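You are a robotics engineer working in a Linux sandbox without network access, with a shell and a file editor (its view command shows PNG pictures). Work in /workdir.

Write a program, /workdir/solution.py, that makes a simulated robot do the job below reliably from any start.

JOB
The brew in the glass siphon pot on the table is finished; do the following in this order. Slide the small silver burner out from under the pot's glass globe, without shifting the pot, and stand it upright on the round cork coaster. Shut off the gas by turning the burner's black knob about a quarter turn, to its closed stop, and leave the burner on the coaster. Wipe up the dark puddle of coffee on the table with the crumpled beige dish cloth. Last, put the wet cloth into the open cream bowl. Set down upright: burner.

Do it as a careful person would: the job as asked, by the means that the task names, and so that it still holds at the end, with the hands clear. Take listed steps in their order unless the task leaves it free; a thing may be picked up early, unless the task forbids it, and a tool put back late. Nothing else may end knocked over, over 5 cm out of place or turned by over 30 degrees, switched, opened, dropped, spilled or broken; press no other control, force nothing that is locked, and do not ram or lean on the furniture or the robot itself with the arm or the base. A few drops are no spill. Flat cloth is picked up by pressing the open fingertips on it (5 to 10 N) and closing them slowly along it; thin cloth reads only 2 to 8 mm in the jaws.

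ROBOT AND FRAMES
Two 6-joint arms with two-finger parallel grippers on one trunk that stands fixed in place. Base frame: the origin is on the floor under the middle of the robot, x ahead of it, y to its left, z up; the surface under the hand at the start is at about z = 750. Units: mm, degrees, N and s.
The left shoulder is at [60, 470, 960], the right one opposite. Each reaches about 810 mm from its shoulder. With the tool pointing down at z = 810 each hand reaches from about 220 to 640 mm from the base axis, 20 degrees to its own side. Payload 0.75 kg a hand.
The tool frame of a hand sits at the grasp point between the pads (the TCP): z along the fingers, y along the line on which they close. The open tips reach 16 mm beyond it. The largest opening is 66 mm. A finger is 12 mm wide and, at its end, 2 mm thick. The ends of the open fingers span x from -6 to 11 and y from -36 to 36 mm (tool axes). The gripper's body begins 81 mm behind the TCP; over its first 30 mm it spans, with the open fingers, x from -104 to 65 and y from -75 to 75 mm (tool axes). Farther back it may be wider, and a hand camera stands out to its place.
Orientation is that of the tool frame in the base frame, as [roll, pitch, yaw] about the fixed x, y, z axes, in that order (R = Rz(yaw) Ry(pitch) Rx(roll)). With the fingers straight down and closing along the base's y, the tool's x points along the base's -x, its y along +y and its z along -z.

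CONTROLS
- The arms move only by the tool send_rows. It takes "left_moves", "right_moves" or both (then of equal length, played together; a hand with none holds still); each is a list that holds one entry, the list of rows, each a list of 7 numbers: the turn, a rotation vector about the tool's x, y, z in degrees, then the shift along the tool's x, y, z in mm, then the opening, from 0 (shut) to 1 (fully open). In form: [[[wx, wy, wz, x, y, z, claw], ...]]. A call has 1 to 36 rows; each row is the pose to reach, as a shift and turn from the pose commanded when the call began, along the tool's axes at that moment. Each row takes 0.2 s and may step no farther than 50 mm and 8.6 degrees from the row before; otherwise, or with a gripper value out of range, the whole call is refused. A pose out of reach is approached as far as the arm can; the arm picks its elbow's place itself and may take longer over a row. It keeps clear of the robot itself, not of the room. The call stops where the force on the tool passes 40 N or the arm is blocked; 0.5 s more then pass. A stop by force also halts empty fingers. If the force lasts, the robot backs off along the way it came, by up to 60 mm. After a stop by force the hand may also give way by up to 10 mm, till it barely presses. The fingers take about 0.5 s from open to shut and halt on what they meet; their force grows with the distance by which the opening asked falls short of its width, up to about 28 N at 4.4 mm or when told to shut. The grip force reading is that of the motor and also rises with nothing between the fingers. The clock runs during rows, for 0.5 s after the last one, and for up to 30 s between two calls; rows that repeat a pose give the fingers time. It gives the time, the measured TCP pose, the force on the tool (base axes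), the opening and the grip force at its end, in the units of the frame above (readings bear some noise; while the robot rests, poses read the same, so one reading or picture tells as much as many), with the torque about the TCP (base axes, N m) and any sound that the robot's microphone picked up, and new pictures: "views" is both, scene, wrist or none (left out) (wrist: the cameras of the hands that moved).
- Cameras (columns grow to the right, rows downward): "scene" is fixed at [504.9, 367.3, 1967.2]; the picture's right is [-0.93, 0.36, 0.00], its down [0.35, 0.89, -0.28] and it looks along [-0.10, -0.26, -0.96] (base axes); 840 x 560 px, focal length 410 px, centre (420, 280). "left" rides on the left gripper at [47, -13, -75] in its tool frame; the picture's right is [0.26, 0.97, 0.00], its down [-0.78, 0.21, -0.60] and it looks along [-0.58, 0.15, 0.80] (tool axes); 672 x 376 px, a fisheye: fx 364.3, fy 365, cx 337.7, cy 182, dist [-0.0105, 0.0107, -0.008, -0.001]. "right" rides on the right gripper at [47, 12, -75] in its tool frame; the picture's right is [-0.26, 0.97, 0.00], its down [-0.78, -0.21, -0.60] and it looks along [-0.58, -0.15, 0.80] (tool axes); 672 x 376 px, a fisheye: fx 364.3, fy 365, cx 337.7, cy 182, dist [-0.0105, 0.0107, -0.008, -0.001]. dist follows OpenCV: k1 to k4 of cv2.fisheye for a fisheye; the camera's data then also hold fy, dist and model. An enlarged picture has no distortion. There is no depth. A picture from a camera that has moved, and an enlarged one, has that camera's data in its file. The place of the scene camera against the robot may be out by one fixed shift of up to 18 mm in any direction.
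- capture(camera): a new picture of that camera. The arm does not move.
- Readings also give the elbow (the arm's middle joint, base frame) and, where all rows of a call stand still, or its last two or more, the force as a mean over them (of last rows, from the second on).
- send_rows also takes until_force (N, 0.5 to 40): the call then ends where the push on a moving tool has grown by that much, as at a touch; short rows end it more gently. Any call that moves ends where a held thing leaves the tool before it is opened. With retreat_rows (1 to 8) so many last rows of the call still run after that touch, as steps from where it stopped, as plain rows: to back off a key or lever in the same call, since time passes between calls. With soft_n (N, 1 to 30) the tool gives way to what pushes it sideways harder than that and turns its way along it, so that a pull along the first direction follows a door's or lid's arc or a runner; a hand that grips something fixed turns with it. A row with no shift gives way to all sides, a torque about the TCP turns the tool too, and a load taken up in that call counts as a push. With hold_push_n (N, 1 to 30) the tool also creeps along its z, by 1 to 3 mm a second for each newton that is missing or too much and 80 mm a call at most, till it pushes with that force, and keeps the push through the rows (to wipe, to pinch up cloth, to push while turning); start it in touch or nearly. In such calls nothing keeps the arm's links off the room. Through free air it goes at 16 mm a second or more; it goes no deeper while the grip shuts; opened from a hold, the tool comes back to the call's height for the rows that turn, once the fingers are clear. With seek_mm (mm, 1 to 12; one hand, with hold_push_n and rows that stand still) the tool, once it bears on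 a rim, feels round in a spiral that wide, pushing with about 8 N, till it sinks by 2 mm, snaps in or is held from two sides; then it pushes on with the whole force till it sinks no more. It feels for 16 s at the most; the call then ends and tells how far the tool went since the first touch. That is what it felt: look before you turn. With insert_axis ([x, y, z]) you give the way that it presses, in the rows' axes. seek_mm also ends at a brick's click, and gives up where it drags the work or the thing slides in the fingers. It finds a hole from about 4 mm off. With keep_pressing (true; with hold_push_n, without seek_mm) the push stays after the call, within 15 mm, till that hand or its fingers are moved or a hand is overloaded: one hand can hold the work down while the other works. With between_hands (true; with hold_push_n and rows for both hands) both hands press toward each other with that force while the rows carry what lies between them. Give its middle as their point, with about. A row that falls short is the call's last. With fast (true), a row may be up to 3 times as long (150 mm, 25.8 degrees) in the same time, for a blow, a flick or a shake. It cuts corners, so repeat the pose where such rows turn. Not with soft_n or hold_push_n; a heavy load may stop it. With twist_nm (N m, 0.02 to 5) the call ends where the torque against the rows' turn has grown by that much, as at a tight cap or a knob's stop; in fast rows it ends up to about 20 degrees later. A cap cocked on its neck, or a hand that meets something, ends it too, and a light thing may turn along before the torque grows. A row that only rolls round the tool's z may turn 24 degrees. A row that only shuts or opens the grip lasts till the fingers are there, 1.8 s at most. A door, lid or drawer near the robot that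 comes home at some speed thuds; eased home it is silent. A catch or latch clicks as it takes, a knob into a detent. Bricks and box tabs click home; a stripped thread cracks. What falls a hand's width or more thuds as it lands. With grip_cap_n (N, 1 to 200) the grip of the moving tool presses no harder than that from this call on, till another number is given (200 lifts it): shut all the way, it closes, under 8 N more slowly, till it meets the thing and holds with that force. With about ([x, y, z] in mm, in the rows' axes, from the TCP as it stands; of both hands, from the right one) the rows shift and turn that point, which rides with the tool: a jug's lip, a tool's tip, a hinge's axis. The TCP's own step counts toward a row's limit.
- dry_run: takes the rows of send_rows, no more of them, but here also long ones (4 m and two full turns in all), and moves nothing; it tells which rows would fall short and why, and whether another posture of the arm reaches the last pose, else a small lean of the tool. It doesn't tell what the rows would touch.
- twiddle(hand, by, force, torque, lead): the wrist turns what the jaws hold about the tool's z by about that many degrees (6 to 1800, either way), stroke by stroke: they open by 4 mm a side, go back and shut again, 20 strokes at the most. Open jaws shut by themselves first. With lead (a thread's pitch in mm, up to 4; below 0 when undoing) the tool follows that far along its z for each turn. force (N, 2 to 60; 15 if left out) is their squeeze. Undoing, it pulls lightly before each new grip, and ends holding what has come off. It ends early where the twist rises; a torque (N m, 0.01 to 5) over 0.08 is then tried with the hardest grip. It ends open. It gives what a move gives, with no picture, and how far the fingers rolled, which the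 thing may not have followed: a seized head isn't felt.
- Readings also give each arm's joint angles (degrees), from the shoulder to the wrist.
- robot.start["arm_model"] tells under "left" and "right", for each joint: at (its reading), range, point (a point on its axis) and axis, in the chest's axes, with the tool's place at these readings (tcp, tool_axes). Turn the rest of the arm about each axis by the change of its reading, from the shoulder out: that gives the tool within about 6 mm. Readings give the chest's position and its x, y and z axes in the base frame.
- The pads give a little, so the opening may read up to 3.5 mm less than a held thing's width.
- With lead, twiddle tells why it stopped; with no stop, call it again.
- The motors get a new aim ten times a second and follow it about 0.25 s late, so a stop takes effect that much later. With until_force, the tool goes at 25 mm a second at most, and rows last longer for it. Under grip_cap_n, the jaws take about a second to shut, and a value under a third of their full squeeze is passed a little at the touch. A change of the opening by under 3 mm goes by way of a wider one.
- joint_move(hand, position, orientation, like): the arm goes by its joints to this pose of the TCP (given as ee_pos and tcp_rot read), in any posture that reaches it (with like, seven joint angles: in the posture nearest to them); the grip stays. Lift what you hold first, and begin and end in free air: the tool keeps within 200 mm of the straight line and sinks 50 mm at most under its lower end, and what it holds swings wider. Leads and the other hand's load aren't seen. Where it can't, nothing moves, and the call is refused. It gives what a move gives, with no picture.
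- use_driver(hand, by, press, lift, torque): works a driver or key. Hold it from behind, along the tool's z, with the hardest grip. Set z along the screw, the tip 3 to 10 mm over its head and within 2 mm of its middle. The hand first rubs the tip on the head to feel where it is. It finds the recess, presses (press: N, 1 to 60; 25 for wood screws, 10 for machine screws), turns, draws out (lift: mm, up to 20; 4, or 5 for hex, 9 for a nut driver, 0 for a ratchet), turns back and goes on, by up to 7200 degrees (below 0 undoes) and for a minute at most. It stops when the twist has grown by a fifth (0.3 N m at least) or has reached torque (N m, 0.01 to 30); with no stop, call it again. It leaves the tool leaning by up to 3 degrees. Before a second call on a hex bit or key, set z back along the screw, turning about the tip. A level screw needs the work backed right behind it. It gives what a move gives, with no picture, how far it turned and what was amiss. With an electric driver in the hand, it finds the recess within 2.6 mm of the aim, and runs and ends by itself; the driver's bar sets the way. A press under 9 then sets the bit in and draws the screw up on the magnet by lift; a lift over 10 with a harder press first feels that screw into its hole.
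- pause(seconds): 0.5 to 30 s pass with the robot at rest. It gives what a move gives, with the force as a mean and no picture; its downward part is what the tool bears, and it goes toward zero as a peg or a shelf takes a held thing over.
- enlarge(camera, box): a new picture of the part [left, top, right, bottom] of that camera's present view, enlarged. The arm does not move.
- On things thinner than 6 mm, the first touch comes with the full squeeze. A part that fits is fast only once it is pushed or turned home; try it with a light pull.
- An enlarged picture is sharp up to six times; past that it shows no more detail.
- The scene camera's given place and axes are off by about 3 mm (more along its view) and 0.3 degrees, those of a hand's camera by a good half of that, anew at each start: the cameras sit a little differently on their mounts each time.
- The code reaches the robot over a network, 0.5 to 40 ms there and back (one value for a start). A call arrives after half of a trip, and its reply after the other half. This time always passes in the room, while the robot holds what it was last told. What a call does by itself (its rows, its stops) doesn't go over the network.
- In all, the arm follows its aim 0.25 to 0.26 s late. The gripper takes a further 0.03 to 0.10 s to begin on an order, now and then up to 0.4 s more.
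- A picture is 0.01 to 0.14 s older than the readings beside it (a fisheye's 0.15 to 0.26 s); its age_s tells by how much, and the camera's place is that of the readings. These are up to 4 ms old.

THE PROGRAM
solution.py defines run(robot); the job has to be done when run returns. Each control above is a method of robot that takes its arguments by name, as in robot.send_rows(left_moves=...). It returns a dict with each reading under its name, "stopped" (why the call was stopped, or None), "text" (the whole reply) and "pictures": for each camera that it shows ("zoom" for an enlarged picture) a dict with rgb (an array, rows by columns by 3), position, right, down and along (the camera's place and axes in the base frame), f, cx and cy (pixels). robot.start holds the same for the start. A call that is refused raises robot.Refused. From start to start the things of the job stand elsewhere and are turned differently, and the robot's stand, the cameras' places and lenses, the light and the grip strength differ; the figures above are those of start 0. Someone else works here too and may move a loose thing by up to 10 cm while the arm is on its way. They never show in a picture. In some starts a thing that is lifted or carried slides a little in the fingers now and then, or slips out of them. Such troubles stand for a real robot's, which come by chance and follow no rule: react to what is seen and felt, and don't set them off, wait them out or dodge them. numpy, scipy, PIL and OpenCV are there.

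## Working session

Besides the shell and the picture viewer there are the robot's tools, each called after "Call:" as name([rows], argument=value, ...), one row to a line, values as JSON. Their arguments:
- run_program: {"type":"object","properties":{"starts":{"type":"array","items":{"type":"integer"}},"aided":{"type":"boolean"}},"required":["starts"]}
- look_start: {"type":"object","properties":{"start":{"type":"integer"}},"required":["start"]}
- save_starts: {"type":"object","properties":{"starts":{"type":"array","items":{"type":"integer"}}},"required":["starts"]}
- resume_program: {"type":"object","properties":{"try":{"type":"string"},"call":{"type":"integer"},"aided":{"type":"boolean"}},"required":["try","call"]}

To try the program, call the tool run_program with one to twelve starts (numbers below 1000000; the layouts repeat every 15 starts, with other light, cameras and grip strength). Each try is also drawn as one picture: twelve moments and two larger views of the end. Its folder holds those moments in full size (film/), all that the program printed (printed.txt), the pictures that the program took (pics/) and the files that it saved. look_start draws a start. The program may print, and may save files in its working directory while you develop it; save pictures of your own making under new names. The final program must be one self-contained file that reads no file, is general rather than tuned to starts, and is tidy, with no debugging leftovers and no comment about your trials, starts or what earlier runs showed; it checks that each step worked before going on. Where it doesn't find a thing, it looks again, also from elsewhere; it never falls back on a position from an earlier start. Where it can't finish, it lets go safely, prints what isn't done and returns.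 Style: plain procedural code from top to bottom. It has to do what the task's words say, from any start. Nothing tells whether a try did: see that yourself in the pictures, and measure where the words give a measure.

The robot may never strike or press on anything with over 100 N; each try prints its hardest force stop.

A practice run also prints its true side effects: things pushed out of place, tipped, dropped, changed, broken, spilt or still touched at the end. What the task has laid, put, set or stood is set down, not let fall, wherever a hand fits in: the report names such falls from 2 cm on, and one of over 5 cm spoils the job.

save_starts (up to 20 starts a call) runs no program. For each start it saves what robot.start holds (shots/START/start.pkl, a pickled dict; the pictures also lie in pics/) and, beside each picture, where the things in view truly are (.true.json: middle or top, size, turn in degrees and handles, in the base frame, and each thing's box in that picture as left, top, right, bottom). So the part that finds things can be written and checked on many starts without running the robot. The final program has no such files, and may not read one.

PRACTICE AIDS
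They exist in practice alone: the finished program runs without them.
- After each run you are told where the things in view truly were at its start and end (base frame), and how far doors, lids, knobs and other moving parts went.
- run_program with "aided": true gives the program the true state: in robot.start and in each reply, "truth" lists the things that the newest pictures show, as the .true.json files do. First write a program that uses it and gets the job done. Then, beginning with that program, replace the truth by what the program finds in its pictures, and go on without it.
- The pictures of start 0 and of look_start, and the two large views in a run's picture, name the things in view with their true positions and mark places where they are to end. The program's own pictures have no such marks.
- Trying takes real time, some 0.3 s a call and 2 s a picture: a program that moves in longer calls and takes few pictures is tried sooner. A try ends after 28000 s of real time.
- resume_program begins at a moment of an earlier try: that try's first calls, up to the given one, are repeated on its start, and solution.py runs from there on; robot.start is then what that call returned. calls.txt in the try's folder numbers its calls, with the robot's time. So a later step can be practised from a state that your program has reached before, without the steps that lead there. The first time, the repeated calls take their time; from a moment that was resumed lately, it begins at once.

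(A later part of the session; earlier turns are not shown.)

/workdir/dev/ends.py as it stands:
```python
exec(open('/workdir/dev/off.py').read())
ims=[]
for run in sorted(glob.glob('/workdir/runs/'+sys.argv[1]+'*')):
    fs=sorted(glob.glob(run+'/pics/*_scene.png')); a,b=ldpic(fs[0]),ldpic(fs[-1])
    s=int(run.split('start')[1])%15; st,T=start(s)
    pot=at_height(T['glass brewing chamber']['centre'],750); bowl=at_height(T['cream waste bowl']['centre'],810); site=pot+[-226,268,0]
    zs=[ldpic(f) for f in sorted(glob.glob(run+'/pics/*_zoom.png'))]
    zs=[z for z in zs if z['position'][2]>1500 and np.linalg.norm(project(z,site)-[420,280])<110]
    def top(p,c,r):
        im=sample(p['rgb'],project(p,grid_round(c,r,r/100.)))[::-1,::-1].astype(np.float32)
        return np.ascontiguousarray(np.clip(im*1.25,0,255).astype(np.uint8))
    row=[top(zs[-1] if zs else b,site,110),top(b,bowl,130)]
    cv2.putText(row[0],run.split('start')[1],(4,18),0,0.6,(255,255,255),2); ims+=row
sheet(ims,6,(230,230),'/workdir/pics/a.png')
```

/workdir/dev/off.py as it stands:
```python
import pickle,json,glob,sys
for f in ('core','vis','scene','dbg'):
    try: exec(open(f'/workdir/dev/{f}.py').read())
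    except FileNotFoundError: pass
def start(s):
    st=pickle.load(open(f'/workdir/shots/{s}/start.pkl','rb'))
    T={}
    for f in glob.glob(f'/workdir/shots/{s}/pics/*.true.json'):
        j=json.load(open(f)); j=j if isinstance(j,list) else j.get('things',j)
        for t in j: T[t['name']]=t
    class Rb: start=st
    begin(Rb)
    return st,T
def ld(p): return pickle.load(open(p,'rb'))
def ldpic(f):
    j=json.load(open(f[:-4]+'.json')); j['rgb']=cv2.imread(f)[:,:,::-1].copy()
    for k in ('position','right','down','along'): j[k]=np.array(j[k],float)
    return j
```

Call:
run_program(starts=[1005,2011,3017,4023,5029,6035])

```text
start 1005: the program ran to its end; ended at 302 s after 187 calls; force stops 0; side effects: none; picture: runs/028_start1005/film.png
truly, at the start (base frame, mm): butane burner middle [530.0, 30.0, 792.0], turned 180.0 degrees; coaster middle [347.0, -11.0, 753.0], turned -107.0 degrees; gas knob middle [530.0, 67.0, 789.0], turned to 90.0 degrees (shut 0.0, open 120.0); beige dish cloth middle [496.0, 388.0, 761.0], its own corners [[522.0, 366.0, 753.0], [460.0, 255.0, 754.0], [369.0, 473.0, 754.0], [605.0, 487.0, 755.0]], 68% lying open; cream waste bowl middle [405.0, 573.0, 784.0], turned 5.0 degrees; glass brewing chamber middle [530.0, 30.0, 979.0], turned 180.0 degrees; glass siphon pot middle [554.0, 30.0, 850.0], turned 180.0 degrees; igniter button middle [530.0, -3.0, 795.0], slid to -0.0 (shut 0.0, open 4.0); paper towel middle [421.0, -234.0, 753.0], its own corners [[538.0, -204.0, 752.0], [342.0, -155.0, 760.0], [310.0, -265.0, 751.0], [514.0, -315.0, 751.0]], 93% lying open; bamboo stirring paddle middle [477.0, -246.0, 772.0], turned 142.0 degrees; black chamber stand middle [438.0, -264.0, 786.0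], turned 180.0 degrees; black coffee scoop middle [370.0, -330.0, 756.0], turned 142.0 degrees; smoked plastic grounds cup middle [259.0, -321.0, 778.0], turned 172.0 degrees
truly, at the end (base frame, mm): butane burner middle [351.0, -3.0, 798.0], turned -170.0 degrees; coaster middle [348.0, -7.0, 753.0], turned -106.0 degrees; gas knob middle [344.0, 34.0, 795.0], turned to 0.0 degrees (shut 0.0, open 120.0); beige dish cloth middle [406.0, 577.0, 792.0], its own corners [[440.0, 566.0, 765.0], [391.0, 560.0, 761.0], [336.0, 599.0, 844.0], [400.0, 600.0, 763.0]], 20% lying open; cream waste bowl middle [405.0, 573.0, 784.0], turned 5.0 degrees; black chamber stand middle [438.0, -264.0, 786.0], turned 180.0 degrees; black coffee scoop middle [370.0, -330.0, 756.0], turned 142.0 degrees; bamboo stirring paddle middle [477.0, -246.0, 772.0], turned 142.0 degrees; paper towel middle [421.0, -234.0, 753.0], its own corners [[538.0, -204.0, 752.0], [342.0, -155.0, 760.0], [310.0, -265.0, 751.0], [514.0, -315.0, 751.0]], 93% lying open; smoked plastic grounds cup middle [259.0, -321.0, 778.0], turned 172.0 degrees; igniter button middle [357.0, -35.0, 801.0], slid to -0.0 (shut 0.0, open 4.0); glass brewing chamber middle [530.0, 30.0, 979.0], turned 180.0 degrees
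truly, parts that move: gas knob turns from 0 (shut) to 120 (open) degrees: 90 at the start, -0 to 90 on the way, 0 at the end; igniter button slides from 0 (shut) to 4 (open) mm: -0 at the start, -0 to -0 on the way, -0 at the end
The job is done.

start 2011: the program ran to its end; ended at 340 s after 209 calls; force stops 0; side effects: none; picture: runs/028_start2011/film.png
truly, at the start (base frame, mm): butane burner middle [580.0, -20.0, 792.0], turned -180.0 degrees; coaster middle [419.0, -97.0, 753.0], turned -51.0 degrees; gas knob middle [580.0, 17.0, 789.0], turned to 90.0 degrees (shut 0.0, open 120.0); beige dish cloth middle [546.0, 339.0, 761.0], its own corners [[571.0, 316.0, 753.0], [509.0, 205.0, 754.0], [419.0, 423.0, 754.0], [655.0, 438.0, 755.0]], 68% lying open; cream waste bowl middle [287.0, 493.0, 784.0], turned -166.0 degrees; glass brewing chamber middle [580.0, -20.0, 979.0], turned 180.0 degrees; igniter button middle [580.0, -53.0, 795.0], slid to -0.0 (shut 0.0, open 4.0); glass siphon pot middle [604.0, -20.0, 850.0], turned 180.0 degrees; paper towel middle [471.0, -283.0, 753.0], its own corners [[588.0, -254.0, 752.0], [392.0, -205.0, 760.0], [361.0, -315.0, 751.0], [564.0, -365.0, 751.0]], 93% lying open; bamboo stirring paddle middle [527.0, -296.0, 772.0], turned 142.0 degrees; black chamber stand middle [488.0, -314.0, 786.0], turned -180.0 degrees; smoked plastic grounds cup middle [309.0, -371.0, 778.0], turned 172.0 degrees; black coffee scoop middle [420.0, -380.0, 756.0], turned 142.0 degrees
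truly, at the end (base frame, mm): butane burner middle [419.0, -91.0, 798.0], turned -147.0 degrees; coaster middle [420.0, -96.0, 753.0], turned -52.0 degrees; gas knob middle [398.0, -60.0, 795.0], turned to -0.0 degrees (shut 0.0, open 120.0); beige dish cloth middle [288.0, 485.0, 790.0], its own corners [[290.0, 467.0, 761.0], [263.0, 468.0, 764.0], [275.0, 531.0, 775.0], [320.0, 502.0, 764.0]], 16% lying open; cream waste bowl middle [287.0, 493.0, 784.0], turned -166.0 degrees; black coffee scoop middle [420.0, -380.0, 756.0], turned 142.0 degrees; black chamber stand middle [488.0, -314.0, 786.0], turned -180.0 degrees; bamboo stirring paddle middle [527.0, -296.0, 772.0], turned 142.0 degrees; smoked plastic grounds cup middle [309.0, -371.0, 778.0], turned 172.0 degrees; paper towel middle [471.0, -283.0, 753.0], its own corners [[588.0, -254.0, 752.0], [392.0, -205.0, 760.0], [361.0, -315.0, 751.0], [564.0, -365.0, 751.0]], 93% lying open; igniter button middle [437.0, -119.0, 801.0], slid to -0.0 (shut 0.0, open 4.0); glass brewing chamber middle [580.0, -20.0, 979.0], turned -180.0 degrees
truly, parts that move: gas knob turns from 0 (shut) to 120 (open) degrees: 90 at the start, -0 to 90 on the way, -0 at the end; igniter button slides from 0 (shut) to 4 (open) mm: -0 at the start, -0 to -0 on the way, -0 at the end
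The job is done.

start 3017: the program ran to its end; ended at 301 s after 181 calls; force stops 0; side effects: none; picture: runs/028_start3017/film.png
truly, at the start (base frame, mm): butane burner middle [530.0, 30.0, 792.0], turned -180.0 degrees; coaster middle [389.0, 6.0, 753.0], turned -73.0 degrees; gas knob middle [530.0, 67.0, 789.0], turned to 90.0 degrees (shut 0.0, open 120.0); beige dish cloth middle [496.0, 389.0, 761.0], its own corners [[521.0, 366.0, 753.0], [459.0, 255.0, 754.0], [369.0, 473.0, 754.0], [605.0, 488.0, 755.0]], 68% lying open; cream waste bowl middle [302.0, 542.0, 784.0], turned 4.0 degrees; glass brewing chamber middle [530.0, 30.0, 979.0], turned 180.0 degrees; paper towel middle [421.0, -233.0, 753.0], its own corners [[538.0, -204.0, 752.0], [342.0, -155.0, 760.0], [311.0, -265.0, 751.0], [514.0, -315.0, 751.0]], 93% lying open; bamboo stirring paddle middle [477.0, -246.0, 772.0], turned 142.0 degrees; black chamber stand middle [438.0, -264.0, 786.0], turned -180.0 degrees; black coffee scoop middle [370.0, -330.0, 756.0], turned 142.0 degrees; glass siphon pot middle [554.0, 30.0, 850.0], turned 180.0 degrees; smoked plastic grounds cup middle [259.0, -321.0, 778.0], turned 172.0 degrees
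truly, at the end (base frame, mm): butane burner middle [388.0, 10.0, 798.0], turned -152.0 degrees; coaster middle [390.0, 8.0, 753.0], turned -72.0 degrees; gas knob middle [370.0, 43.0, 795.0], turned to -0.0 degrees (shut 0.0, open 120.0); beige dish cloth middle [307.0, 539.0, 790.0], its own corners [[312.0, 547.0, 760.0], [289.0, 541.0, 761.0], [288.0, 522.0, 760.0], [316.0, 568.0, 762.0]], 18% lying open; cream waste bowl middle [302.0, 542.0, 784.0], turned 4.0 degrees; black chamber stand middle [438.0, -264.0, 786.0], turned -180.0 degrees; black coffee scoop middle [370.0, -330.0, 756.0], turned 142.0 degrees; bamboo stirring paddle middle [477.0, -246.0, 772.0], turned 142.0 degrees; paper towel middle [421.0, -233.0, 753.0], its own corners [[538.0, -204.0, 752.0], [342.0, -155.0, 760.0], [311.0, -265.0, 751.0], [514.0, -315.0, 751.0]], 93% lying open; smoked plastic grounds cup middle [259.0, -321.0, 778.0], turned 172.0 degrees; igniter button middle [404.0, -19.0, 801.0], slid to -0.0 (shut 0.0, open 4.0); glass brewing chamber middle [530.0, 30.0, 979.0], turned 180.0 degrees
truly, parts that move: gas knob turns from 0 (shut) to 120 (open) degrees: 90 at the start, -0 to 90 on the way, -0 at the end; igniter button slides from 0 (shut) to 4 (open) mm: -0 at the start, -0 to -0 on the way, -0 at the end
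The job is done.

start 4023: the program ran to its end; ended at 442 s after 271 calls; force stops 0; side effects: none; picture: runs/028_start4023/film.png
truly, at the start (base frame, mm): butane burner middle [530.0, 30.0, 792.0], turned 180.0 degrees; coaster middle [262.0, -79.0, 753.0], turned 7.0 degrees; beige dish cloth middle [496.0, 388.0, 761.0], its own corners [[522.0, 366.0, 753.0], [460.0, 255.0, 754.0], [369.0, 473.0, 754.0], [605.0, 487.0, 755.0]], 68% lying open; cream waste bowl middle [330.0, 669.0, 784.0], turned 87.0 degrees; glass brewing chamber middle [530.0, 30.0, 979.0], turned 180.0 degrees; smoked plastic grounds cup middle [259.0, -321.0, 778.0], turned 172.0 degrees; paper towel middle [421.0, -234.0, 753.0], its own corners [[538.0, -204.0, 752.0], [342.0, -155.0, 760.0], [310.0, -265.0, 751.0], [514.0, -315.0, 751.0]], 93% lying open; black chamber stand middle [438.0, -264.0, 786.0], turned 180.0 degrees; glass siphon pot middle [554.0, 30.0, 850.0], turned 180.0 degrees; bamboo stirring paddle middle [477.0, -246.0, 772.0], turned 142.0 degrees; igniter button middle [530.0, -3.0, 795.0], slid to -0.0 (shut 0.0, open 4.0); black coffee scoop middle [370.0, -330.0, 756.0], turned 142.0 degrees
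truly, at the end (base frame, mm): butane burner middle [260.0, -71.0, 798.0], turned 158.0 degrees; coaster middle [260.0, -76.0, 753.0], turned 7.0 degrees; gas knob middle [274.0, -37.0, 795.0], turned to -0.0 degrees (shut 0.0, open 120.0); beige dish cloth middle [337.0, 666.0, 791.0], its own corners [[326.0, 647.0, 761.0], [312.0, 646.0, 760.0], [289.0, 659.0, 770.0], [344.0, 697.0, 762.0]], 19% lying open; cream waste bowl middle [330.0, 669.0, 784.0], turned 87.0 degrees; black chamber stand middle [438.0, -264.0, 786.0], turned 180.0 degrees; black coffee scoop middle [370.0, -330.0, 756.0], turned 142.0 degrees; bamboo stirring paddle middle [477.0, -246.0, 772.0], turned 142.0 degrees; paper towel middle [421.0, -234.0, 753.0], its own corners [[538.0, -204.0, 752.0], [342.0, -155.0, 760.0], [310.0, -265.0, 751.0], [514.0, -315.0, 751.0]], 93% lying open; smoked plastic grounds cup middle [259.0, -321.0, 778.0], turned 172.0 degrees; igniter button middle [248.0, -102.0, 801.0], slid to -0.0 (shut 0.0, open 4.0); glass brewing chamber middle [530.0, 30.0, 979.0], turned 180.0 degrees
truly, parts that move: igniter button slides from 0 (shut) to 4 (open) mm: -0 at the start, -0 to -0 on the way, -0 at the end; gas knob turns from 0 (shut) to 120 (open) degrees: 90 at the start, -0 to 90 on the way, -0 at the end
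The job is done.

start 5029: the program ran to its end; ended at 370 s after 226 calls; force stops 0; side effects: none; picture: runs/028_start5029/film.png
truly, at the start (base frame, mm): butane burner middle [530.0, 80.0, 792.0], turned -180.0 degrees; coaster middle [312.0, 4.0, 753.0], turned -138.0 degrees; beige dish cloth middle [496.0, 439.0, 761.0], its own corners [[521.0, 416.0, 753.0], [459.0, 305.0, 754.0], [369.0, 523.0, 754.0], [605.0, 538.0, 755.0]], 68% lying open; cream waste bowl middle [358.0, 684.0, 784.0], turned 120.0 degrees; glass brewing chamber middle [530.0, 80.0, 979.0], turned 180.0 degrees; paper towel middle [421.0, -183.0, 753.0], its own corners [[538.0, -154.0, 752.0], [342.0, -105.0, 760.0], [311.0, -215.0, 751.0], [514.0, -265.0, 751.0]], 93% lying open; bamboo stirring paddle middle [477.0, -196.0, 772.0], turned 142.0 degrees; black chamber stand middle [438.0, -214.0, 786.0], turned -180.0 degrees; black coffee scoop middle [370.0, -280.0, 756.0], turned 142.0 degrees; glass siphon pot middle [554.0, 80.0, 850.0], turned 180.0 degrees; smoked plastic grounds cup middle [259.0, -271.0, 778.0], turned 172.0 degrees
truly, at the end (base frame, mm): butane burner middle [312.0, -4.0, 798.0], turned 180.0 degrees; coaster middle [311.0, -2.0, 753.0], turned -138.0 degrees; gas knob middle [313.0, 33.0, 795.0], turned to -0.0 degrees (shut 0.0, open 120.0); beige dish cloth middle [356.0, 690.0, 791.0], its own corners [[356.0, 675.0, 760.0], [326.0, 676.0, 760.0], [333.0, 690.0, 761.0], [365.0, 675.0, 764.0]], 19% lying open; cream waste bowl middle [358.0, 684.0, 784.0], turned 120.0 degrees; black coffee scoop middle [370.0, -280.0, 756.0], turned 142.0 degrees; black chamber stand middle [438.0, -214.0, 786.0], turned -180.0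 degrees; bamboo stirring paddle middle [477.0, -196.0, 772.0], turned 142.0 degrees; smoked plastic grounds cup middle [259.0, -271.0, 778.0], turned 172.0 degrees; paper towel middle [421.0, -183.0, 753.0], its own corners [[538.0, -154.0, 752.0], [342.0, -105.0, 760.0], [311.0, -215.0, 751.0], [514.0, -265.0, 751.0]], 93% lying open; igniter button middle [312.0, -37.0, 801.0], slid to -0.0 (shut 0.0, open 4.0); glass brewing chamber middle [530.0, 80.0, 979.0], turned 180.0 degrees
truly, parts that move: gas knob turns from 0 (shut) to 120 (open) degrees: 90 at the start, -0 to 90 on the way, -0 at the end; igniter button slides from 0 (shut) to 4 (open) mm: -0 at the start, -0 to -0 on the way, -0 at the end
The job is done.

start 6035: the program ran to its end; ended at 393 s after 243 calls; force stops 0; side effects: none; picture: runs/028_start6035/film.png
truly, at the start (base frame, mm): butane burner middle [580.0, 80.0, 792.0], turned -180.0 degrees; coaster middle [289.0, 31.0, 753.0], turned 161.0 degrees; gas knob middle [580.0, 117.0, 789.0], turned to 90.0 degrees (shut 0.0, open 120.0); beige dish cloth middle [546.0, 439.0, 761.0], its own corners [[571.0, 416.0, 753.0], [509.0, 305.0, 754.0], [419.0, 523.0, 754.0], [655.0, 538.0, 755.0]], 68% lying open; cream waste bowl middle [340.0, 602.0, 784.0], turned 67.0 degrees; glass brewing chamber middle [580.0, 80.0, 979.0], turned 180.0 degrees; glass siphon pot middle [604.0, 80.0, 850.0], turned 180.0 degrees; smoked plastic grounds cup middle [309.0, -271.0, 778.0], turned 172.0 degrees; igniter button middle [580.0, 47.0, 795.0], slid to -0.0 (shut 0.0, open 4.0); paper towel middle [471.0, -183.0, 753.0], its own corners [[588.0, -154.0, 752.0], [392.0, -105.0, 760.0], [361.0, -215.0, 751.0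], [564.0, -265.0, 751.0]], 93% lying open; black coffee scoop middle [420.0, -280.0, 756.0], turned 142.0 degrees; black chamber stand middle [488.0, -214.0, 786.0], turned -180.0 degrees; bamboo stirring paddle middle [527.0, -196.0, 772.0], turned 142.0 degrees
truly, at the end (base frame, mm): butane burner middle [298.0, 28.0, 798.0], turned 162.0 degrees; coaster middle [291.0, 28.0, 753.0], turned 159.0 degrees; gas knob middle [309.0, 64.0, 795.0], turned to -0.0 degrees (shut 0.0, open 120.0); beige dish cloth middle [339.0, 609.0, 790.0], its own corners [[355.0, 608.0, 760.0], [317.0, 586.0, 761.0], [292.0, 647.0, 813.0], [373.0, 668.0, 838.0]], 18% lying open; cream waste bowl middle [340.0, 602.0, 784.0], turned 67.0 degrees; black coffee scoop middle [420.0, -280.0, 756.0], turned 142.0 degrees; black chamber stand middle [488.0, -214.0, 786.0], turned -180.0 degrees; smoked plastic grounds cup middle [309.0, -271.0, 778.0], turned 172.0 degrees; bamboo stirring paddle middle [527.0, -196.0, 772.0], turned 142.0 degrees; paper towel middle [471.0, -183.0, 753.0], its own corners [[588.0, -154.0, 752.0], [392.0, -105.0, 760.0], [361.0, -215.0, 751.0], [564.0, -265.0, 751.0]], 93% lying open; igniter button middle [287.0, -3.0, 801.0], slid to -0.0 (shut 0.0, open 4.0)
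truly, parts that move: gas knob turns from 0 (shut) to 120 (open) degrees: 90 at the start, -0 to 90 on the way, -0 at the end; igniter button slides from 0 (shut) to 4 (open) mm: -0 at the start, -0 to -0 on the way, -0 at the end
The job is done.
```

Call:
run_program(starts=[7041,8047,9053,10059,11065,12071,13077,14083,15089])

```text
start 7041: the program ran to its end; ended at 412 s after 243 calls; force stops 0; side effects: none; picture: runs/029_start7041/film.png
truly, at the start (base frame, mm): butane burner middle [580.0, -20.0, 792.0], turned 180.0 degrees; coaster middle [262.0, -116.0, 753.0], turned -44.0 degrees; beige dish cloth middle [546.0, 338.0, 761.0], its own corners [[571.0, 316.0, 753.0], [510.0, 205.0, 754.0], [419.0, 423.0, 754.0], [655.0, 437.0, 755.0]], 68% lying open; cream waste bowl middle [264.0, 542.0, 784.0], turned 2.0 degrees; glass brewing chamber middle [580.0, -20.0, 979.0], turned 180.0 degrees; glass siphon pot middle [604.0, -20.0, 850.0], turned 180.0 degrees; smoked plastic grounds cup middle [309.0, -371.0, 778.0], turned 172.0 degrees
truly, at the end (base frame, mm): butane burner middle [263.0, -131.0, 798.0], turned 156.0 degrees; coaster middle [259.0, -133.0, 753.0], turned -43.0 degrees; gas knob middle [278.0, -97.0, 795.0], turned to 0.0 degrees (shut 0.0, open 120.0); beige dish cloth middle [264.0, 537.0, 790.0], its own corners [[294.0, 537.0, 761.0], [236.0, 547.0, 761.0], [215.0, 582.0, 809.0], [286.0, 533.0, 762.0]], 18% lying open; cream waste bowl middle [264.0, 542.0, 784.0], turned 2.0 degrees; black coffee scoop middle [420.0, -380.0, 756.0], turned 142.0 degrees; black chamber stand middle [488.0, -314.0, 786.0], turned 180.0 degrees; bamboo stirring paddle middle [527.0, -296.0, 772.0],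 turned 142.0 degrees; smoked plastic grounds cup middle [309.0, -371.0, 778.0], turned 172.0 degrees; paper towel middle [471.0, -284.0, 753.0], its own corners [[588.0, -254.0, 752.0], [392.0, -205.0, 760.0], [360.0, -315.0, 751.0], [564.0, -365.0, 751.0]], 93% lying open; igniter button middle [249.0, -161.0, 801.0], slid to -0.0 (shut 0.0, open 4.0); glass brewing chamber middle [580.0, -20.0, 979.0], turned 180.0 degrees
truly, parts that move: gas knob turns from 0 (shut) to 120 (open) degrees: 90 at the start, -0 to 90 on the way, 0 at the end; igniter button slides from 0 (shut) to 4 (open) mm: -0 at the start, -0 to -0 on the way, -0 at the end
The job is done.

start 8047: the program ran to its end; ended at 338 s after 199 calls; force stops 0; side effects: none; picture: runs/029_start8047/film.png
truly, at the start (base frame, mm): butane burner middle [580.0, 30.0, 792.0], turned -180.0 degrees; coaster middle [438.0, -20.0, 753.0], turned 125.0 degrees; gas knob middle [580.0, 67.0, 789.0], turned to 90.0 degrees (shut 0.0, open 120.0); beige dish cloth middle [546.0, 389.0, 761.0], its own corners [[571.0, 366.0, 753.0], [509.0, 255.0, 754.0], [419.0, 473.0, 754.0], [655.0, 488.0, 755.0]], 68% lying open; cream waste bowl middle [259.0, 548.0, 784.0], turned 75.0 degrees; glass brewing chamber middle [580.0, 30.0, 979.0], turned 180.0 degrees; paper towel middle [471.0, -233.0, 753.0], its own corners [[588.0, -204.0, 752.0], [392.0, -155.0, 760.0], [361.0, -265.0, 751.0], [564.0, -315.0, 751.0]], 93% lying open; black chamber stand middle [488.0, -264.0, 786.0], turned -180.0 degrees; bamboo stirring paddle middle [527.0, -246.0, 772.0], turned 142.0 degrees; smoked plastic grounds cup middle [309.0, -321.0, 778.0], turned 172.0 degrees; igniter button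 middle [580.0, -3.0, 795.0], slid to -0.0 (shut 0.0, open 4.0); black coffee scoop middle [420.0, -330.0, 756.0], turned 142.0 degrees; glass siphon pot middle [604.0, 30.0, 850.0], turned 180.0 degrees
truly, at the end (base frame, mm): butane burner middle [435.0, -11.0, 798.0], turned -142.0 degrees; coaster middle [438.0, -14.0, 753.0], turned 124.0 degrees; gas knob middle [412.0, 19.0, 795.0], turned to 0.0 degrees (shut 0.0, open 120.0); beige dish cloth middle [265.0, 552.0, 790.0], its own corners [[257.0, 553.0, 761.0], [245.0, 542.0, 761.0], [236.0, 575.0, 764.0], [278.0, 563.0, 765.0]], 18% lying open; cream waste bowl middle [259.0, 548.0, 784.0], turned 75.0 degrees; black coffee scoop middle [420.0, -330.0, 756.0], turned 142.0 degrees; black chamber stand middle [488.0, -264.0, 786.0], turned -180.0 degrees; smoked plastic grounds cup middle [309.0, -321.0, 778.0], turned 172.0 degrees; bamboo stirring paddle middle [527.0, -246.0, 772.0], turned 142.0 degrees; paper towel middle [471.0, -233.0, 753.0], its own corners [[588.0, -204.0, 752.0], [392.0, -155.0, 760.0], [361.0, -265.0, 751.0], [564.0, -315.0, 751.0]], 93% lying open; igniter button middle [455.0, -37.0, 801.0], slid to -0.0 (shut 0.0, open 4.0)
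truly, parts that move: gas knob turns from 0 (shut) to 120 (open) degrees: 90 at the start, -0 to 90 on the way, 0 at the end; igniter button slides from 0 (shut) to 4 (open) mm: -0 at the start, -0 to -0 on the way, -0 at the end
The job is done.

start 9053: the program ran to its end; ended at 366 s after 213 calls; force stops 0; side effects: none; picture: runs/029_start9053/film.png
truly, at the start (base frame, mm): butane burner middle [530.0, -20.0, 792.0], turned 180.0 degrees; coaster middle [235.0, -126.0, 753.0], turned -138.0 degrees; beige dish cloth middle [496.0, 338.0, 761.0], its own corners [[521.0, 316.0, 753.0], [460.0, 205.0, 754.0], [369.0, 423.0, 754.0], [605.0, 437.0, 755.0]], 68% lying open; cream waste bowl middle [398.0, 510.0, 784.0], turned -48.0 degrees; glass brewing chamber middle [530.0, -20.0, 979.0], turned 180.0 degrees; igniter button middle [530.0, -53.0, 795.0], slid to -0.0 (shut 0.0, open 4.0); glass siphon pot middle [554.0, -20.0, 850.0], turned 180.0 degrees; paper towel middle [421.0, -284.0, 753.0], its own corners [[538.0, -254.0, 752.0], [342.0, -205.0, 760.0], [310.0, -315.0, 751.0], [514.0, -365.0, 751.0]], 93% lying open; bamboo stirring paddle middle [477.0, -296.0, 772.0], turned 142.0 degrees; black chamber stand middle [438.0, -314.0, 786.0], turned 180.0 degrees; black coffee scoop middle [370.0, -380.0, 756.0], turned 142.0 degrees; smoked plastic grounds cup middle [259.0, -371.0, 778.0], turned 172.0 degrees
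truly, at the end (base frame, mm): butane burner middle [243.0, -120.0, 798.0], turned 144.0 degrees; coaster middle [238.0, -121.0, 753.0], turned -138.0 degrees; gas knob middle [265.0, -90.0, 795.0], turned to -0.0 degrees (shut 0.0, open 120.0); beige dish cloth middle [408.0, 518.0, 792.0], its own corners [[393.0, 541.0, 761.0], [375.0, 527.0, 760.0], [371.0, 493.0, 761.0], [416.0, 520.0, 760.0]], 20% lying open; cream waste bowl middle [398.0, 510.0, 784.0], turned -48.0 degrees; black chamber stand middle [438.0, -314.0, 786.0], turned 180.0 degrees; bamboo stirring paddle middle [477.0, -296.0, 772.0], turned 142.0 degrees; black coffee scoop middle [370.0, -380.0, 756.0], turned 142.0 degrees; paper towel middle [421.0, -284.0, 753.0], its own corners [[538.0, -254.0, 752.0], [342.0, -205.0, 760.0], [310.0, -315.0, 751.0], [514.0, -365.0, 751.0]], 93% lying open; smoked plastic grounds cup middle [259.0, -371.0, 778.0], turned 172.0 degrees; glass brewing chamber middle [530.0, -20.0, 979.0], turned 180.0 degrees; igniter button middle [223.0, -146.0, 801.0], slid to -0.0 (shut 0.0, open 4.0); glass siphon pot middle [554.0, -20.0, 850.0], turned 180.0 degrees
truly, parts that move: igniter button slides from 0 (shut) to 4 (open) mm: -0 at the start, -0 to -0 on the way, -0 at the end; gas knob turns from 0 (shut) to 120 (open) degrees: 90 at the start, -0 to 90 on the way, -0 at the end
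The job is done.

start 10059: the program ran to its end; ended at 358 s after 218 calls; force stops 0; side effects: none; picture: runs/029_start10059/film.png
truly, at the start (base frame, mm): butane burner middle [530.0, 30.0, 792.0], turned -180.0 degrees; coaster middle [276.0, -69.0, 753.0], turned -69.0 degrees; gas knob middle [530.0, 67.0, 789.0], turned to 90.0 degrees (shut 0.0, open 120.0); beige dish cloth middle [496.0, 389.0, 761.0], its own corners [[521.0, 366.0, 753.0], [459.0, 255.0, 754.0], [369.0, 473.0, 754.0], [605.0, 488.0, 755.0]], 68% lying open; cream waste bowl middle [293.0, 630.0, 784.0], turned -152.0 degrees; glass brewing chamber middle [530.0, 30.0, 979.0], turned 180.0 degrees; igniter button middle [530.0, -3.0, 795.0], slid to -0.0 (shut 0.0, open 4.0); glass siphon pot middle [554.0, 30.0, 850.0], turned 180.0 degrees; paper towel middle [421.0, -233.0, 753.0], its own corners [[538.0, -204.0, 752.0], [342.0, -155.0, 760.0], [311.0, -265.0, 751.0], [514.0, -315.0, 751.0]], 93% lying open; bamboo stirring paddle middle [477.0, -246.0, 772.0], turned 142.0 degrees; black chamber stand middle [438.0, -264.0, 786.0], turned -180.0 degrees; black coffee scoop middle [370.0, -330.0, 756.0], turned 142.0 degrees; smoked plastic grounds cup middle [259.0, -321.0, 778.0], turned 172.0 degrees
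truly, at the end (base frame, mm): butane burner middle [277.0, -83.0, 798.0], turned 165.0 degrees; coaster middle [276.0, -85.0, 753.0], turned -69.0 degrees; gas knob middle [287.0, -47.0, 795.0], turned to -0.0 degrees (shut 0.0, open 120.0); beige dish cloth middle [288.0, 637.0, 792.0], its own corners [[331.0, 636.0, 767.0], [253.0, 643.0, 770.0], [204.0, 584.0, 802.0], [320.0, 661.0, 769.0]], 21% lying open; cream waste bowl middle [293.0, 630.0, 784.0], turned -152.0 degrees; black chamber stand middle [438.0, -264.0, 786.0], turned -180.0 degrees; black coffee scoop middle [370.0, -330.0, 756.0], turned 142.0 degrees; bamboo stirring paddle middle [477.0, -246.0, 772.0], turned 142.0 degrees; paper towel middle [421.0, -233.0, 753.0], its own corners [[538.0, -204.0, 752.0], [342.0, -155.0, 760.0], [311.0, -265.0, 751.0], [514.0, -315.0, 751.0]], 93% lying open; smoked plastic grounds cup middle [259.0, -321.0, 778.0], turned 172.0 degrees; igniter button middle [269.0, -115.0, 801.0], slid to -0.0 (shut 0.0, open 4.0); glass brewing chamber middle [530.0, 30.0, 979.0], turned 180.0 degrees
truly, parts that move: gas knob turns from 0 (shut) to 120 (open) degrees: 90 at the start, -0 to 90.1 on the way, -0 at the end; igniter button slides from 0 (shut) to 4 (open) mm: -0 at the start, -0 to -0 on the way, -0 at the end
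The job is done.

start 11065: the program ran to its end; ended at 334 s after 202 calls; force stops 0; side effects: none; picture: runs/029_start11065/film.png
truly, at the start (base frame, mm): butane burner middle [580.0, 30.0, 792.0], turned 180.0 degrees; coaster middle [421.0, -68.0, 753.0], turned 53.0 degrees; gas knob middle [580.0, 67.0, 789.0], turned to 90.0 degrees (shut 0.0, open 120.0); beige dish cloth middle [546.0, 388.0, 761.0], its own corners [[572.0, 366.0, 753.0], [510.0, 255.0, 754.0], [419.0, 473.0, 754.0], [655.0, 487.0, 755.0]], 68% lying open; cream waste bowl middle [286.0, 642.0, 784.0], turned 120.0 degrees; glass brewing chamber middle [580.0, 30.0, 979.0], turned 180.0 degrees; smoked plastic grounds cup middle [309.0, -321.0, 778.0], turned 172.0 degrees; paper towel middle [471.0, -234.0, 753.0], its own corners [[588.0, -204.0, 752.0], [392.0, -155.0, 760.0], [360.0, -265.0, 751.0], [564.0, -315.0, 751.0]], 93% lying open; black coffee scoop middle [420.0, -330.0, 756.0], turned 142.0 degrees; glass siphon pot middle [604.0, 30.0, 850.0], turned 180.0 degrees; black chamber stand middle [488.0, -264.0, 786.0], turned 180.0 degrees; bamboo stirring paddle middle [527.0, -246.0, 772.0], turned 142.0 degrees; igniter button middle [580.0, -3.0, 795.0], slid to -0.0 (shut 0.0, open 4.0)
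truly, at the end (base frame, mm): butane burner middle [426.0, -62.0, 798.0], turned -147.0 degrees; coaster middle [422.0, -67.0, 753.0], turned 54.0 degrees; gas knob middle [406.0, -31.0, 795.0], turned to -0.0 degrees (shut 0.0, open 120.0); beige dish cloth middle [293.0, 638.0, 790.0], its own corners [[305.0, 619.0, 761.0], [268.0, 621.0, 761.0], [291.0, 657.0, 764.0], [293.0, 661.0, 760.0]], 18% lying open; cream waste bowl middle [287.0, 641.0, 784.0], turned 120.0 degrees; black coffee scoop middle [420.0, -330.0, 756.0], turned 142.0 degrees; black chamber stand middle [488.0, -264.0, 786.0], turned 180.0 degrees; smoked plastic grounds cup middle [309.0, -321.0, 778.0], turned 172.0 degrees; bamboo stirring paddle middle [527.0, -246.0, 772.0], turned 142.0 degrees; paper towel middle [471.0, -234.0, 753.0], its own corners [[588.0, -204.0, 752.0], [392.0, -155.0, 760.0], [360.0, -265.0, 751.0], [564.0, -315.0, 751.0]], 93% lying open; igniter button middle [445.0, -90.0, 801.0], slid to -0.0 (shut 0.0, open 4.0)
truly, parts that move: gas knob turns from 0 (shut) to 120 (open) degrees: 90 at the start, -0 to 90 on the way, -0 at the end; igniter button slides from 0 (shut) to 4 (open) mm: -0 at the start, -0 to -0 on the way, -0 at the end
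The job is done.

start 12071: the program ran to its end; ended at 389 s after 232 calls; force stops 0; side effects: none; picture: runs/029_start12071/film.png
truly, at the start (base frame, mm): butane burner middle [530.0, 30.0, 792.0], turned -180.0 degrees; coaster middle [221.0, -117.0, 753.0], turned -28.0 degrees; gas knob middle [530.0, 67.0, 789.0], turned to 90.0 degrees (shut 0.0, open 120.0); beige dish cloth middle [496.0, 389.0, 761.0], its own corners [[521.0, 366.0, 753.0], [459.0, 255.0, 754.0], [369.0, 473.0, 754.0], [605.0, 488.0, 755.0]], 68% lying open; cream waste bowl middle [272.0, 542.0, 784.0], turned 65.0 degrees; glass brewing chamber middle [530.0, 30.0, 979.0], turned 180.0 degrees; paper towel middle [421.0, -233.0, 753.0], its own corners [[538.0, -204.0, 752.0], [342.0, -155.0, 760.0], [311.0, -265.0, 751.0], [514.0, -315.0, 751.0]], 93% lying open; bamboo stirring paddle middle [477.0, -246.0, 772.0], turned 142.0 degrees; black chamber stand middle [438.0, -264.0, 786.0], turned -180.0 degrees; igniter button middle [530.0, -3.0, 795.0], slid to -0.0 (shut 0.0, open 4.0); black coffee scoop middle [370.0, -330.0, 756.0], turned 142.0 degrees; glass siphon pot middle [554.0, 30.0, 850.0], turned 180.0 degrees; smoked plastic grounds cup middle [259.0, -321.0, 778.0], turned 172.0 degrees
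truly, at the end (base frame, mm): butane burner middle [220.0, -125.0, 798.0], turned 147.0 degrees; coaster middle [218.0, -120.0, 753.0], turned -29.0 degrees; gas knob middle [240.0, -93.0, 795.0], turned to -0.0 degrees (shut 0.0, open 120.0); beige dish cloth middle [280.0, 544.0, 795.0], its own corners [[272.0, 577.0, 764.0], [241.0, 548.0, 761.0], [186.0, 569.0, 820.0], [277.0, 552.0, 760.0]], 21% lying open; cream waste bowl middle [272.0, 542.0, 784.0], turned 65.0 degrees; black chamber stand middle [438.0, -264.0, 786.0], turned -180.0 degrees; black coffee scoop middle [370.0, -330.0, 756.0], turned 142.0 degrees; bamboo stirring paddle middle [477.0, -246.0, 772.0], turned 142.0 degrees; paper towel middle [421.0, -233.0, 753.0], its own corners [[538.0, -204.0, 752.0], [342.0, -155.0, 760.0], [311.0, -265.0, 751.0], [514.0, -315.0, 751.0]], 93% lying open; smoked plastic grounds cup middle [259.0, -321.0, 778.0], turned 172.0 degrees; igniter button middle [202.0, -152.0, 801.0], slid to -0.0 (shut 0.0, open 4.0); glass brewing chamber middle [530.0, 30.0, 979.0], turned -180.0 degrees
truly, parts that move: gas knob turns from 0 (shut) to 120 (open) degrees: 90 at the start, -0 to 90 on the way, -0 at the end; igniter button slides from 0 (shut) to 4 (open) mm: -0 at the start, -0 to -0 on the way, -0 at the end
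The job is done.

start 13077: the program ran to its end; ended at 382 s after 227 calls; force stops 0; side effects: none; picture: runs/029_start13077/film.png
truly, at the start (base frame, mm): butane burner middle [530.0, 30.0, 792.0], turned 180.0 degrees; coaster middle [236.0, -112.0, 753.0], turned 73.0 degrees; gas knob middle [530.0, 67.0, 789.0], turned to 90.0 degrees (shut 0.0, open 120.0); beige dish cloth middle [496.0, 388.0, 761.0], its own corners [[522.0, 366.0, 753.0], [460.0, 255.0, 754.0], [369.0, 473.0, 754.0], [605.0, 487.0, 755.0]], 68% lying open; cream waste bowl middle [358.0, 599.0, 784.0], turned 66.0 degrees; glass brewing chamber middle [530.0, 30.0, 979.0], turned 180.0 degrees; igniter button middle [530.0, -3.0, 795.0], slid to -0.0 (shut 0.0, open 4.0); glass siphon pot middle [554.0, 30.0, 850.0], turned 180.0 degrees; paper towel middle [421.0, -234.0, 753.0], its own corners [[538.0, -204.0, 752.0], [342.0, -155.0, 760.0], [310.0, -265.0, 751.0], [514.0, -315.0, 751.0]], 93% lying open; smoked plastic grounds cup middle [259.0, -321.0, 778.0], turned 172.0 degrees; black chamber stand middle [438.0, -264.0, 786.0], turned 180.0 degrees; bamboo stirring paddle middle [477.0, -246.0, 772.0], turned 142.0 degrees; black coffee scoop middle [370.0, -330.0, 756.0], turned 142.0 degrees
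truly, at the end (base frame, mm): butane burner middle [243.0, -113.0, 798.0], turned 149.0 degrees; coaster middle [232.0, -117.0, 753.0], turned 73.0 degrees; gas knob middle [263.0, -81.0, 795.0], turned to -0.0 degrees (shut 0.0, open 120.0); beige dish cloth middle [355.0, 602.0, 791.0], its own corners [[377.0, 603.0, 761.0], [327.0, 607.0, 762.0], [341.0, 580.0, 761.0], [389.0, 645.0, 784.0]], 17% lying open; cream waste bowl middle [358.0, 599.0, 784.0], turned 66.0 degrees; black chamber stand middle [438.0, -264.0, 786.0], turned 180.0 degrees; black coffee scoop middle [370.0, -330.0, 756.0], turned 142.0 degrees; bamboo stirring paddle middle [477.0, -246.0, 772.0], turned 142.0 degrees; paper towel middle [421.0, -234.0, 753.0], its own corners [[538.0, -204.0, 752.0], [342.0, -155.0, 760.0], [310.0, -265.0, 751.0], [514.0, -315.0, 751.0]], 93% lying open; smoked plastic grounds cup middle [259.0, -321.0, 778.0], turned 172.0 degrees; igniter button middle [226.0, -141.0, 801.0], slid to -0.0 (shut 0.0, open 4.0); glass brewing chamber middle [530.0, 30.0, 979.0], turned 180.0 degrees
truly, parts that move: gas knob turns from 0 (shut) to 120 (open) degrees: 90 at the start, -0 to 90 on the way, -0 at the end; igniter button slides from 0 (shut) to 4 (open) mm: -0 at the start, -0 to -0 on the way, -0 at the end
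The job is done.

start 14083: the program ran to its end; ended at 306 s after 181 calls; force stops 0; side effects: none; picture: runs/029_start14083/film.png
truly, at the start (base frame, mm): butane burner middle [580.0, 30.0, 792.0], turned 180.0 degrees; coaster middle [365.0, -7.0, 753.0], turned 39.0 degrees; gas knob middle [580.0, 67.0, 789.0], turned to 90.0 degrees (shut 0.0, open 120.0); beige dish cloth middle [545.0, 389.0, 761.0], its own corners [[572.0, 366.0, 753.0], [509.0, 255.0, 754.0], [424.0, 462.0, 772.0], [652.0, 489.0, 755.0]], 68% lying open; cream waste bowl middle [407.0, 517.0, 784.0], turned 3.0 degrees; glass brewing chamber middle [580.0, 30.0, 979.0], turned 180.0 degrees; smoked plastic grounds cup middle [309.0, -321.0, 778.0], turned 172.0 degrees; paper towel middle [471.0, -234.0, 753.0], its own corners [[588.0, -204.0, 752.0], [392.0, -155.0, 760.0], [360.0, -265.0, 751.0], [564.0, -315.0, 751.0]], 93% lying open; black chamber stand middle [488.0, -264.0, 786.0], turned 180.0 degrees; black coffee scoop middle [420.0, -330.0, 756.0], turned 142.0 degrees; bamboo stirring paddle middle [527.0, -246.0, 772.0], turned 142.0 degrees; igniter button middle [580.0, -3.0, 795.0], slid to -0.0 (shut 0.0, open 4.0); glass siphon pot middle [604.0, 30.0, 850.0], turned 180.0 degrees
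truly, at the end (base frame, mm): butane burner middle [365.0, 12.0, 798.0], turned -154.0 degrees; coaster middle [364.0, 2.0, 753.0], turned 40.0 degrees; gas knob middle [349.0, 46.0, 795.0], turned to -0.0 degrees (shut 0.0, open 120.0); beige dish cloth middle [408.0, 509.0, 790.0], its own corners [[416.0, 485.0, 760.0], [378.0, 496.0, 765.0], [394.0, 542.0, 761.0], [428.0, 559.0, 779.0]], 16% lying open; cream waste bowl middle [407.0, 516.0, 784.0], turned 3.0 degrees; black coffee scoop middle [420.0, -330.0, 756.0], turned 142.0 degrees; black chamber stand middle [488.0, -264.0, 786.0], turned 180.0 degrees; smoked plastic grounds cup middle [309.0, -321.0, 778.0], turned 172.0 degrees; bamboo stirring paddle middle [527.0, -246.0, 772.0], turned 142.0 degrees; paper towel middle [471.0, -234.0, 753.0], its own corners [[588.0, -204.0, 752.0], [392.0, -155.0, 760.0], [360.0, -265.0, 751.0], [564.0, -315.0, 751.0]], 93% lying open; igniter button middle [380.0, -18.0, 801.0], slid to -0.0 (shut 0.0, open 4.0); glass brewing chamber middle [580.0, 30.0, 979.0], turned 180.0 degrees
truly, parts that move: gas knob turns from 0 (shut) to 120 (open) degrees: 90 at the start, -0 to 90 on the way, -0 at the end; igniter button slides from 0 (shut) to 4 (open) mm: -0 at the start, -0 to -0 on the way, -0 at the end
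The job is done.

start 15089: the program ran to its end; ended at 402 s after 241 calls; force stops 0; side effects: none; picture: runs/029_start15089/film.png
truly, at the start (base frame, mm): butane burner middle [580.0, 30.0, 792.0], turned 180.0 degrees; coaster middle [267.0, -107.0, 753.0], turned -131.0 degrees; gas knob middle [580.0, 67.0, 789.0], turned to 90.0 degrees (shut 0.0, open 120.0); beige dish cloth middle [546.0, 388.0, 761.0], its own corners [[572.0, 366.0, 753.0], [510.0, 255.0, 754.0], [419.0, 473.0, 754.0], [655.0, 487.0, 755.0]], 68% lying open; cream waste bowl middle [269.0, 564.0, 784.0], turned -92.0 degrees; glass brewing chamber middle [580.0, 30.0, 979.0], turned 180.0 degrees; smoked plastic grounds cup middle [309.0, -321.0, 778.0], turned 172.0 degrees; glass siphon pot middle [604.0, 30.0, 850.0], turned 180.0 degrees; paper towel middle [471.0, -234.0, 753.0], its own corners [[588.0, -204.0, 752.0], [392.0, -155.0, 760.0], [360.0, -265.0, 751.0], [564.0, -315.0, 751.0]], 93% lying open; black coffee scoop middle [420.0, -330.0, 756.0], turned 142.0 degrees; igniter button middle [580.0, -3.0, 795.0], slid to -0.0 (shut 0.0, open 4.0); black chamber stand middle [488.0, -264.0, 786.0], turned 180.0 degrees; bamboo stirring paddle middle [527.0, -246.0, 772.0], turned 142.0 degrees
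truly, at the end (base frame, mm): butane burner middle [270.0, -106.0, 798.0], turned 154.0 degrees; coaster middle [269.0, -109.0, 753.0], turned -132.0 degrees; gas knob middle [286.0, -72.0, 795.0], turned to -0.0 degrees (shut 0.0, open 120.0); beige dish cloth middle [276.0, 558.0, 793.0], its own corners [[263.0, 556.0, 761.0], [259.0, 559.0, 761.0], [207.0, 582.0, 813.0], [298.0, 617.0, 796.0]], 18% lying open; cream waste bowl middle [269.0, 564.0, 784.0], turned -92.0 degrees; black coffee scoop middle [420.0, -330.0, 756.0], turned 142.0 degrees; black chamber stand middle [488.0, -264.0, 786.0], turned 180.0 degrees; smoked plastic grounds cup middle [309.0, -321.0, 778.0], turned 172.0 degrees; bamboo stirring paddle middle [527.0, -246.0, 772.0], turned 142.0 degrees; paper towel middle [471.0, -234.0, 753.0], its own corners [[588.0, -204.0, 752.0], [392.0, -155.0, 760.0], [360.0, -265.0, 751.0], [564.0, -315.0, 751.0]], 93% lying open; igniter button middle [255.0, -136.0, 801.0], slid to -0.0 (shut 0.0, open 4.0)
truly, parts that move: gas knob turns from 0 (shut) to 120 (open) degrees: 90 at the start, -0 to 90 on the way, -0 at the end; igniter button slides from 0 (shut) to 4 (open) mm: -0 at the start, -0 to -0 on the way, -0 at the end
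The job is done.
```

```bash
cd /workdir; python3 dev/ends.py '02[89]'; md5sum solution.py
```

```text
4093cbe8dc1991b3c8e24f7c9318fd2d  solution.py
```

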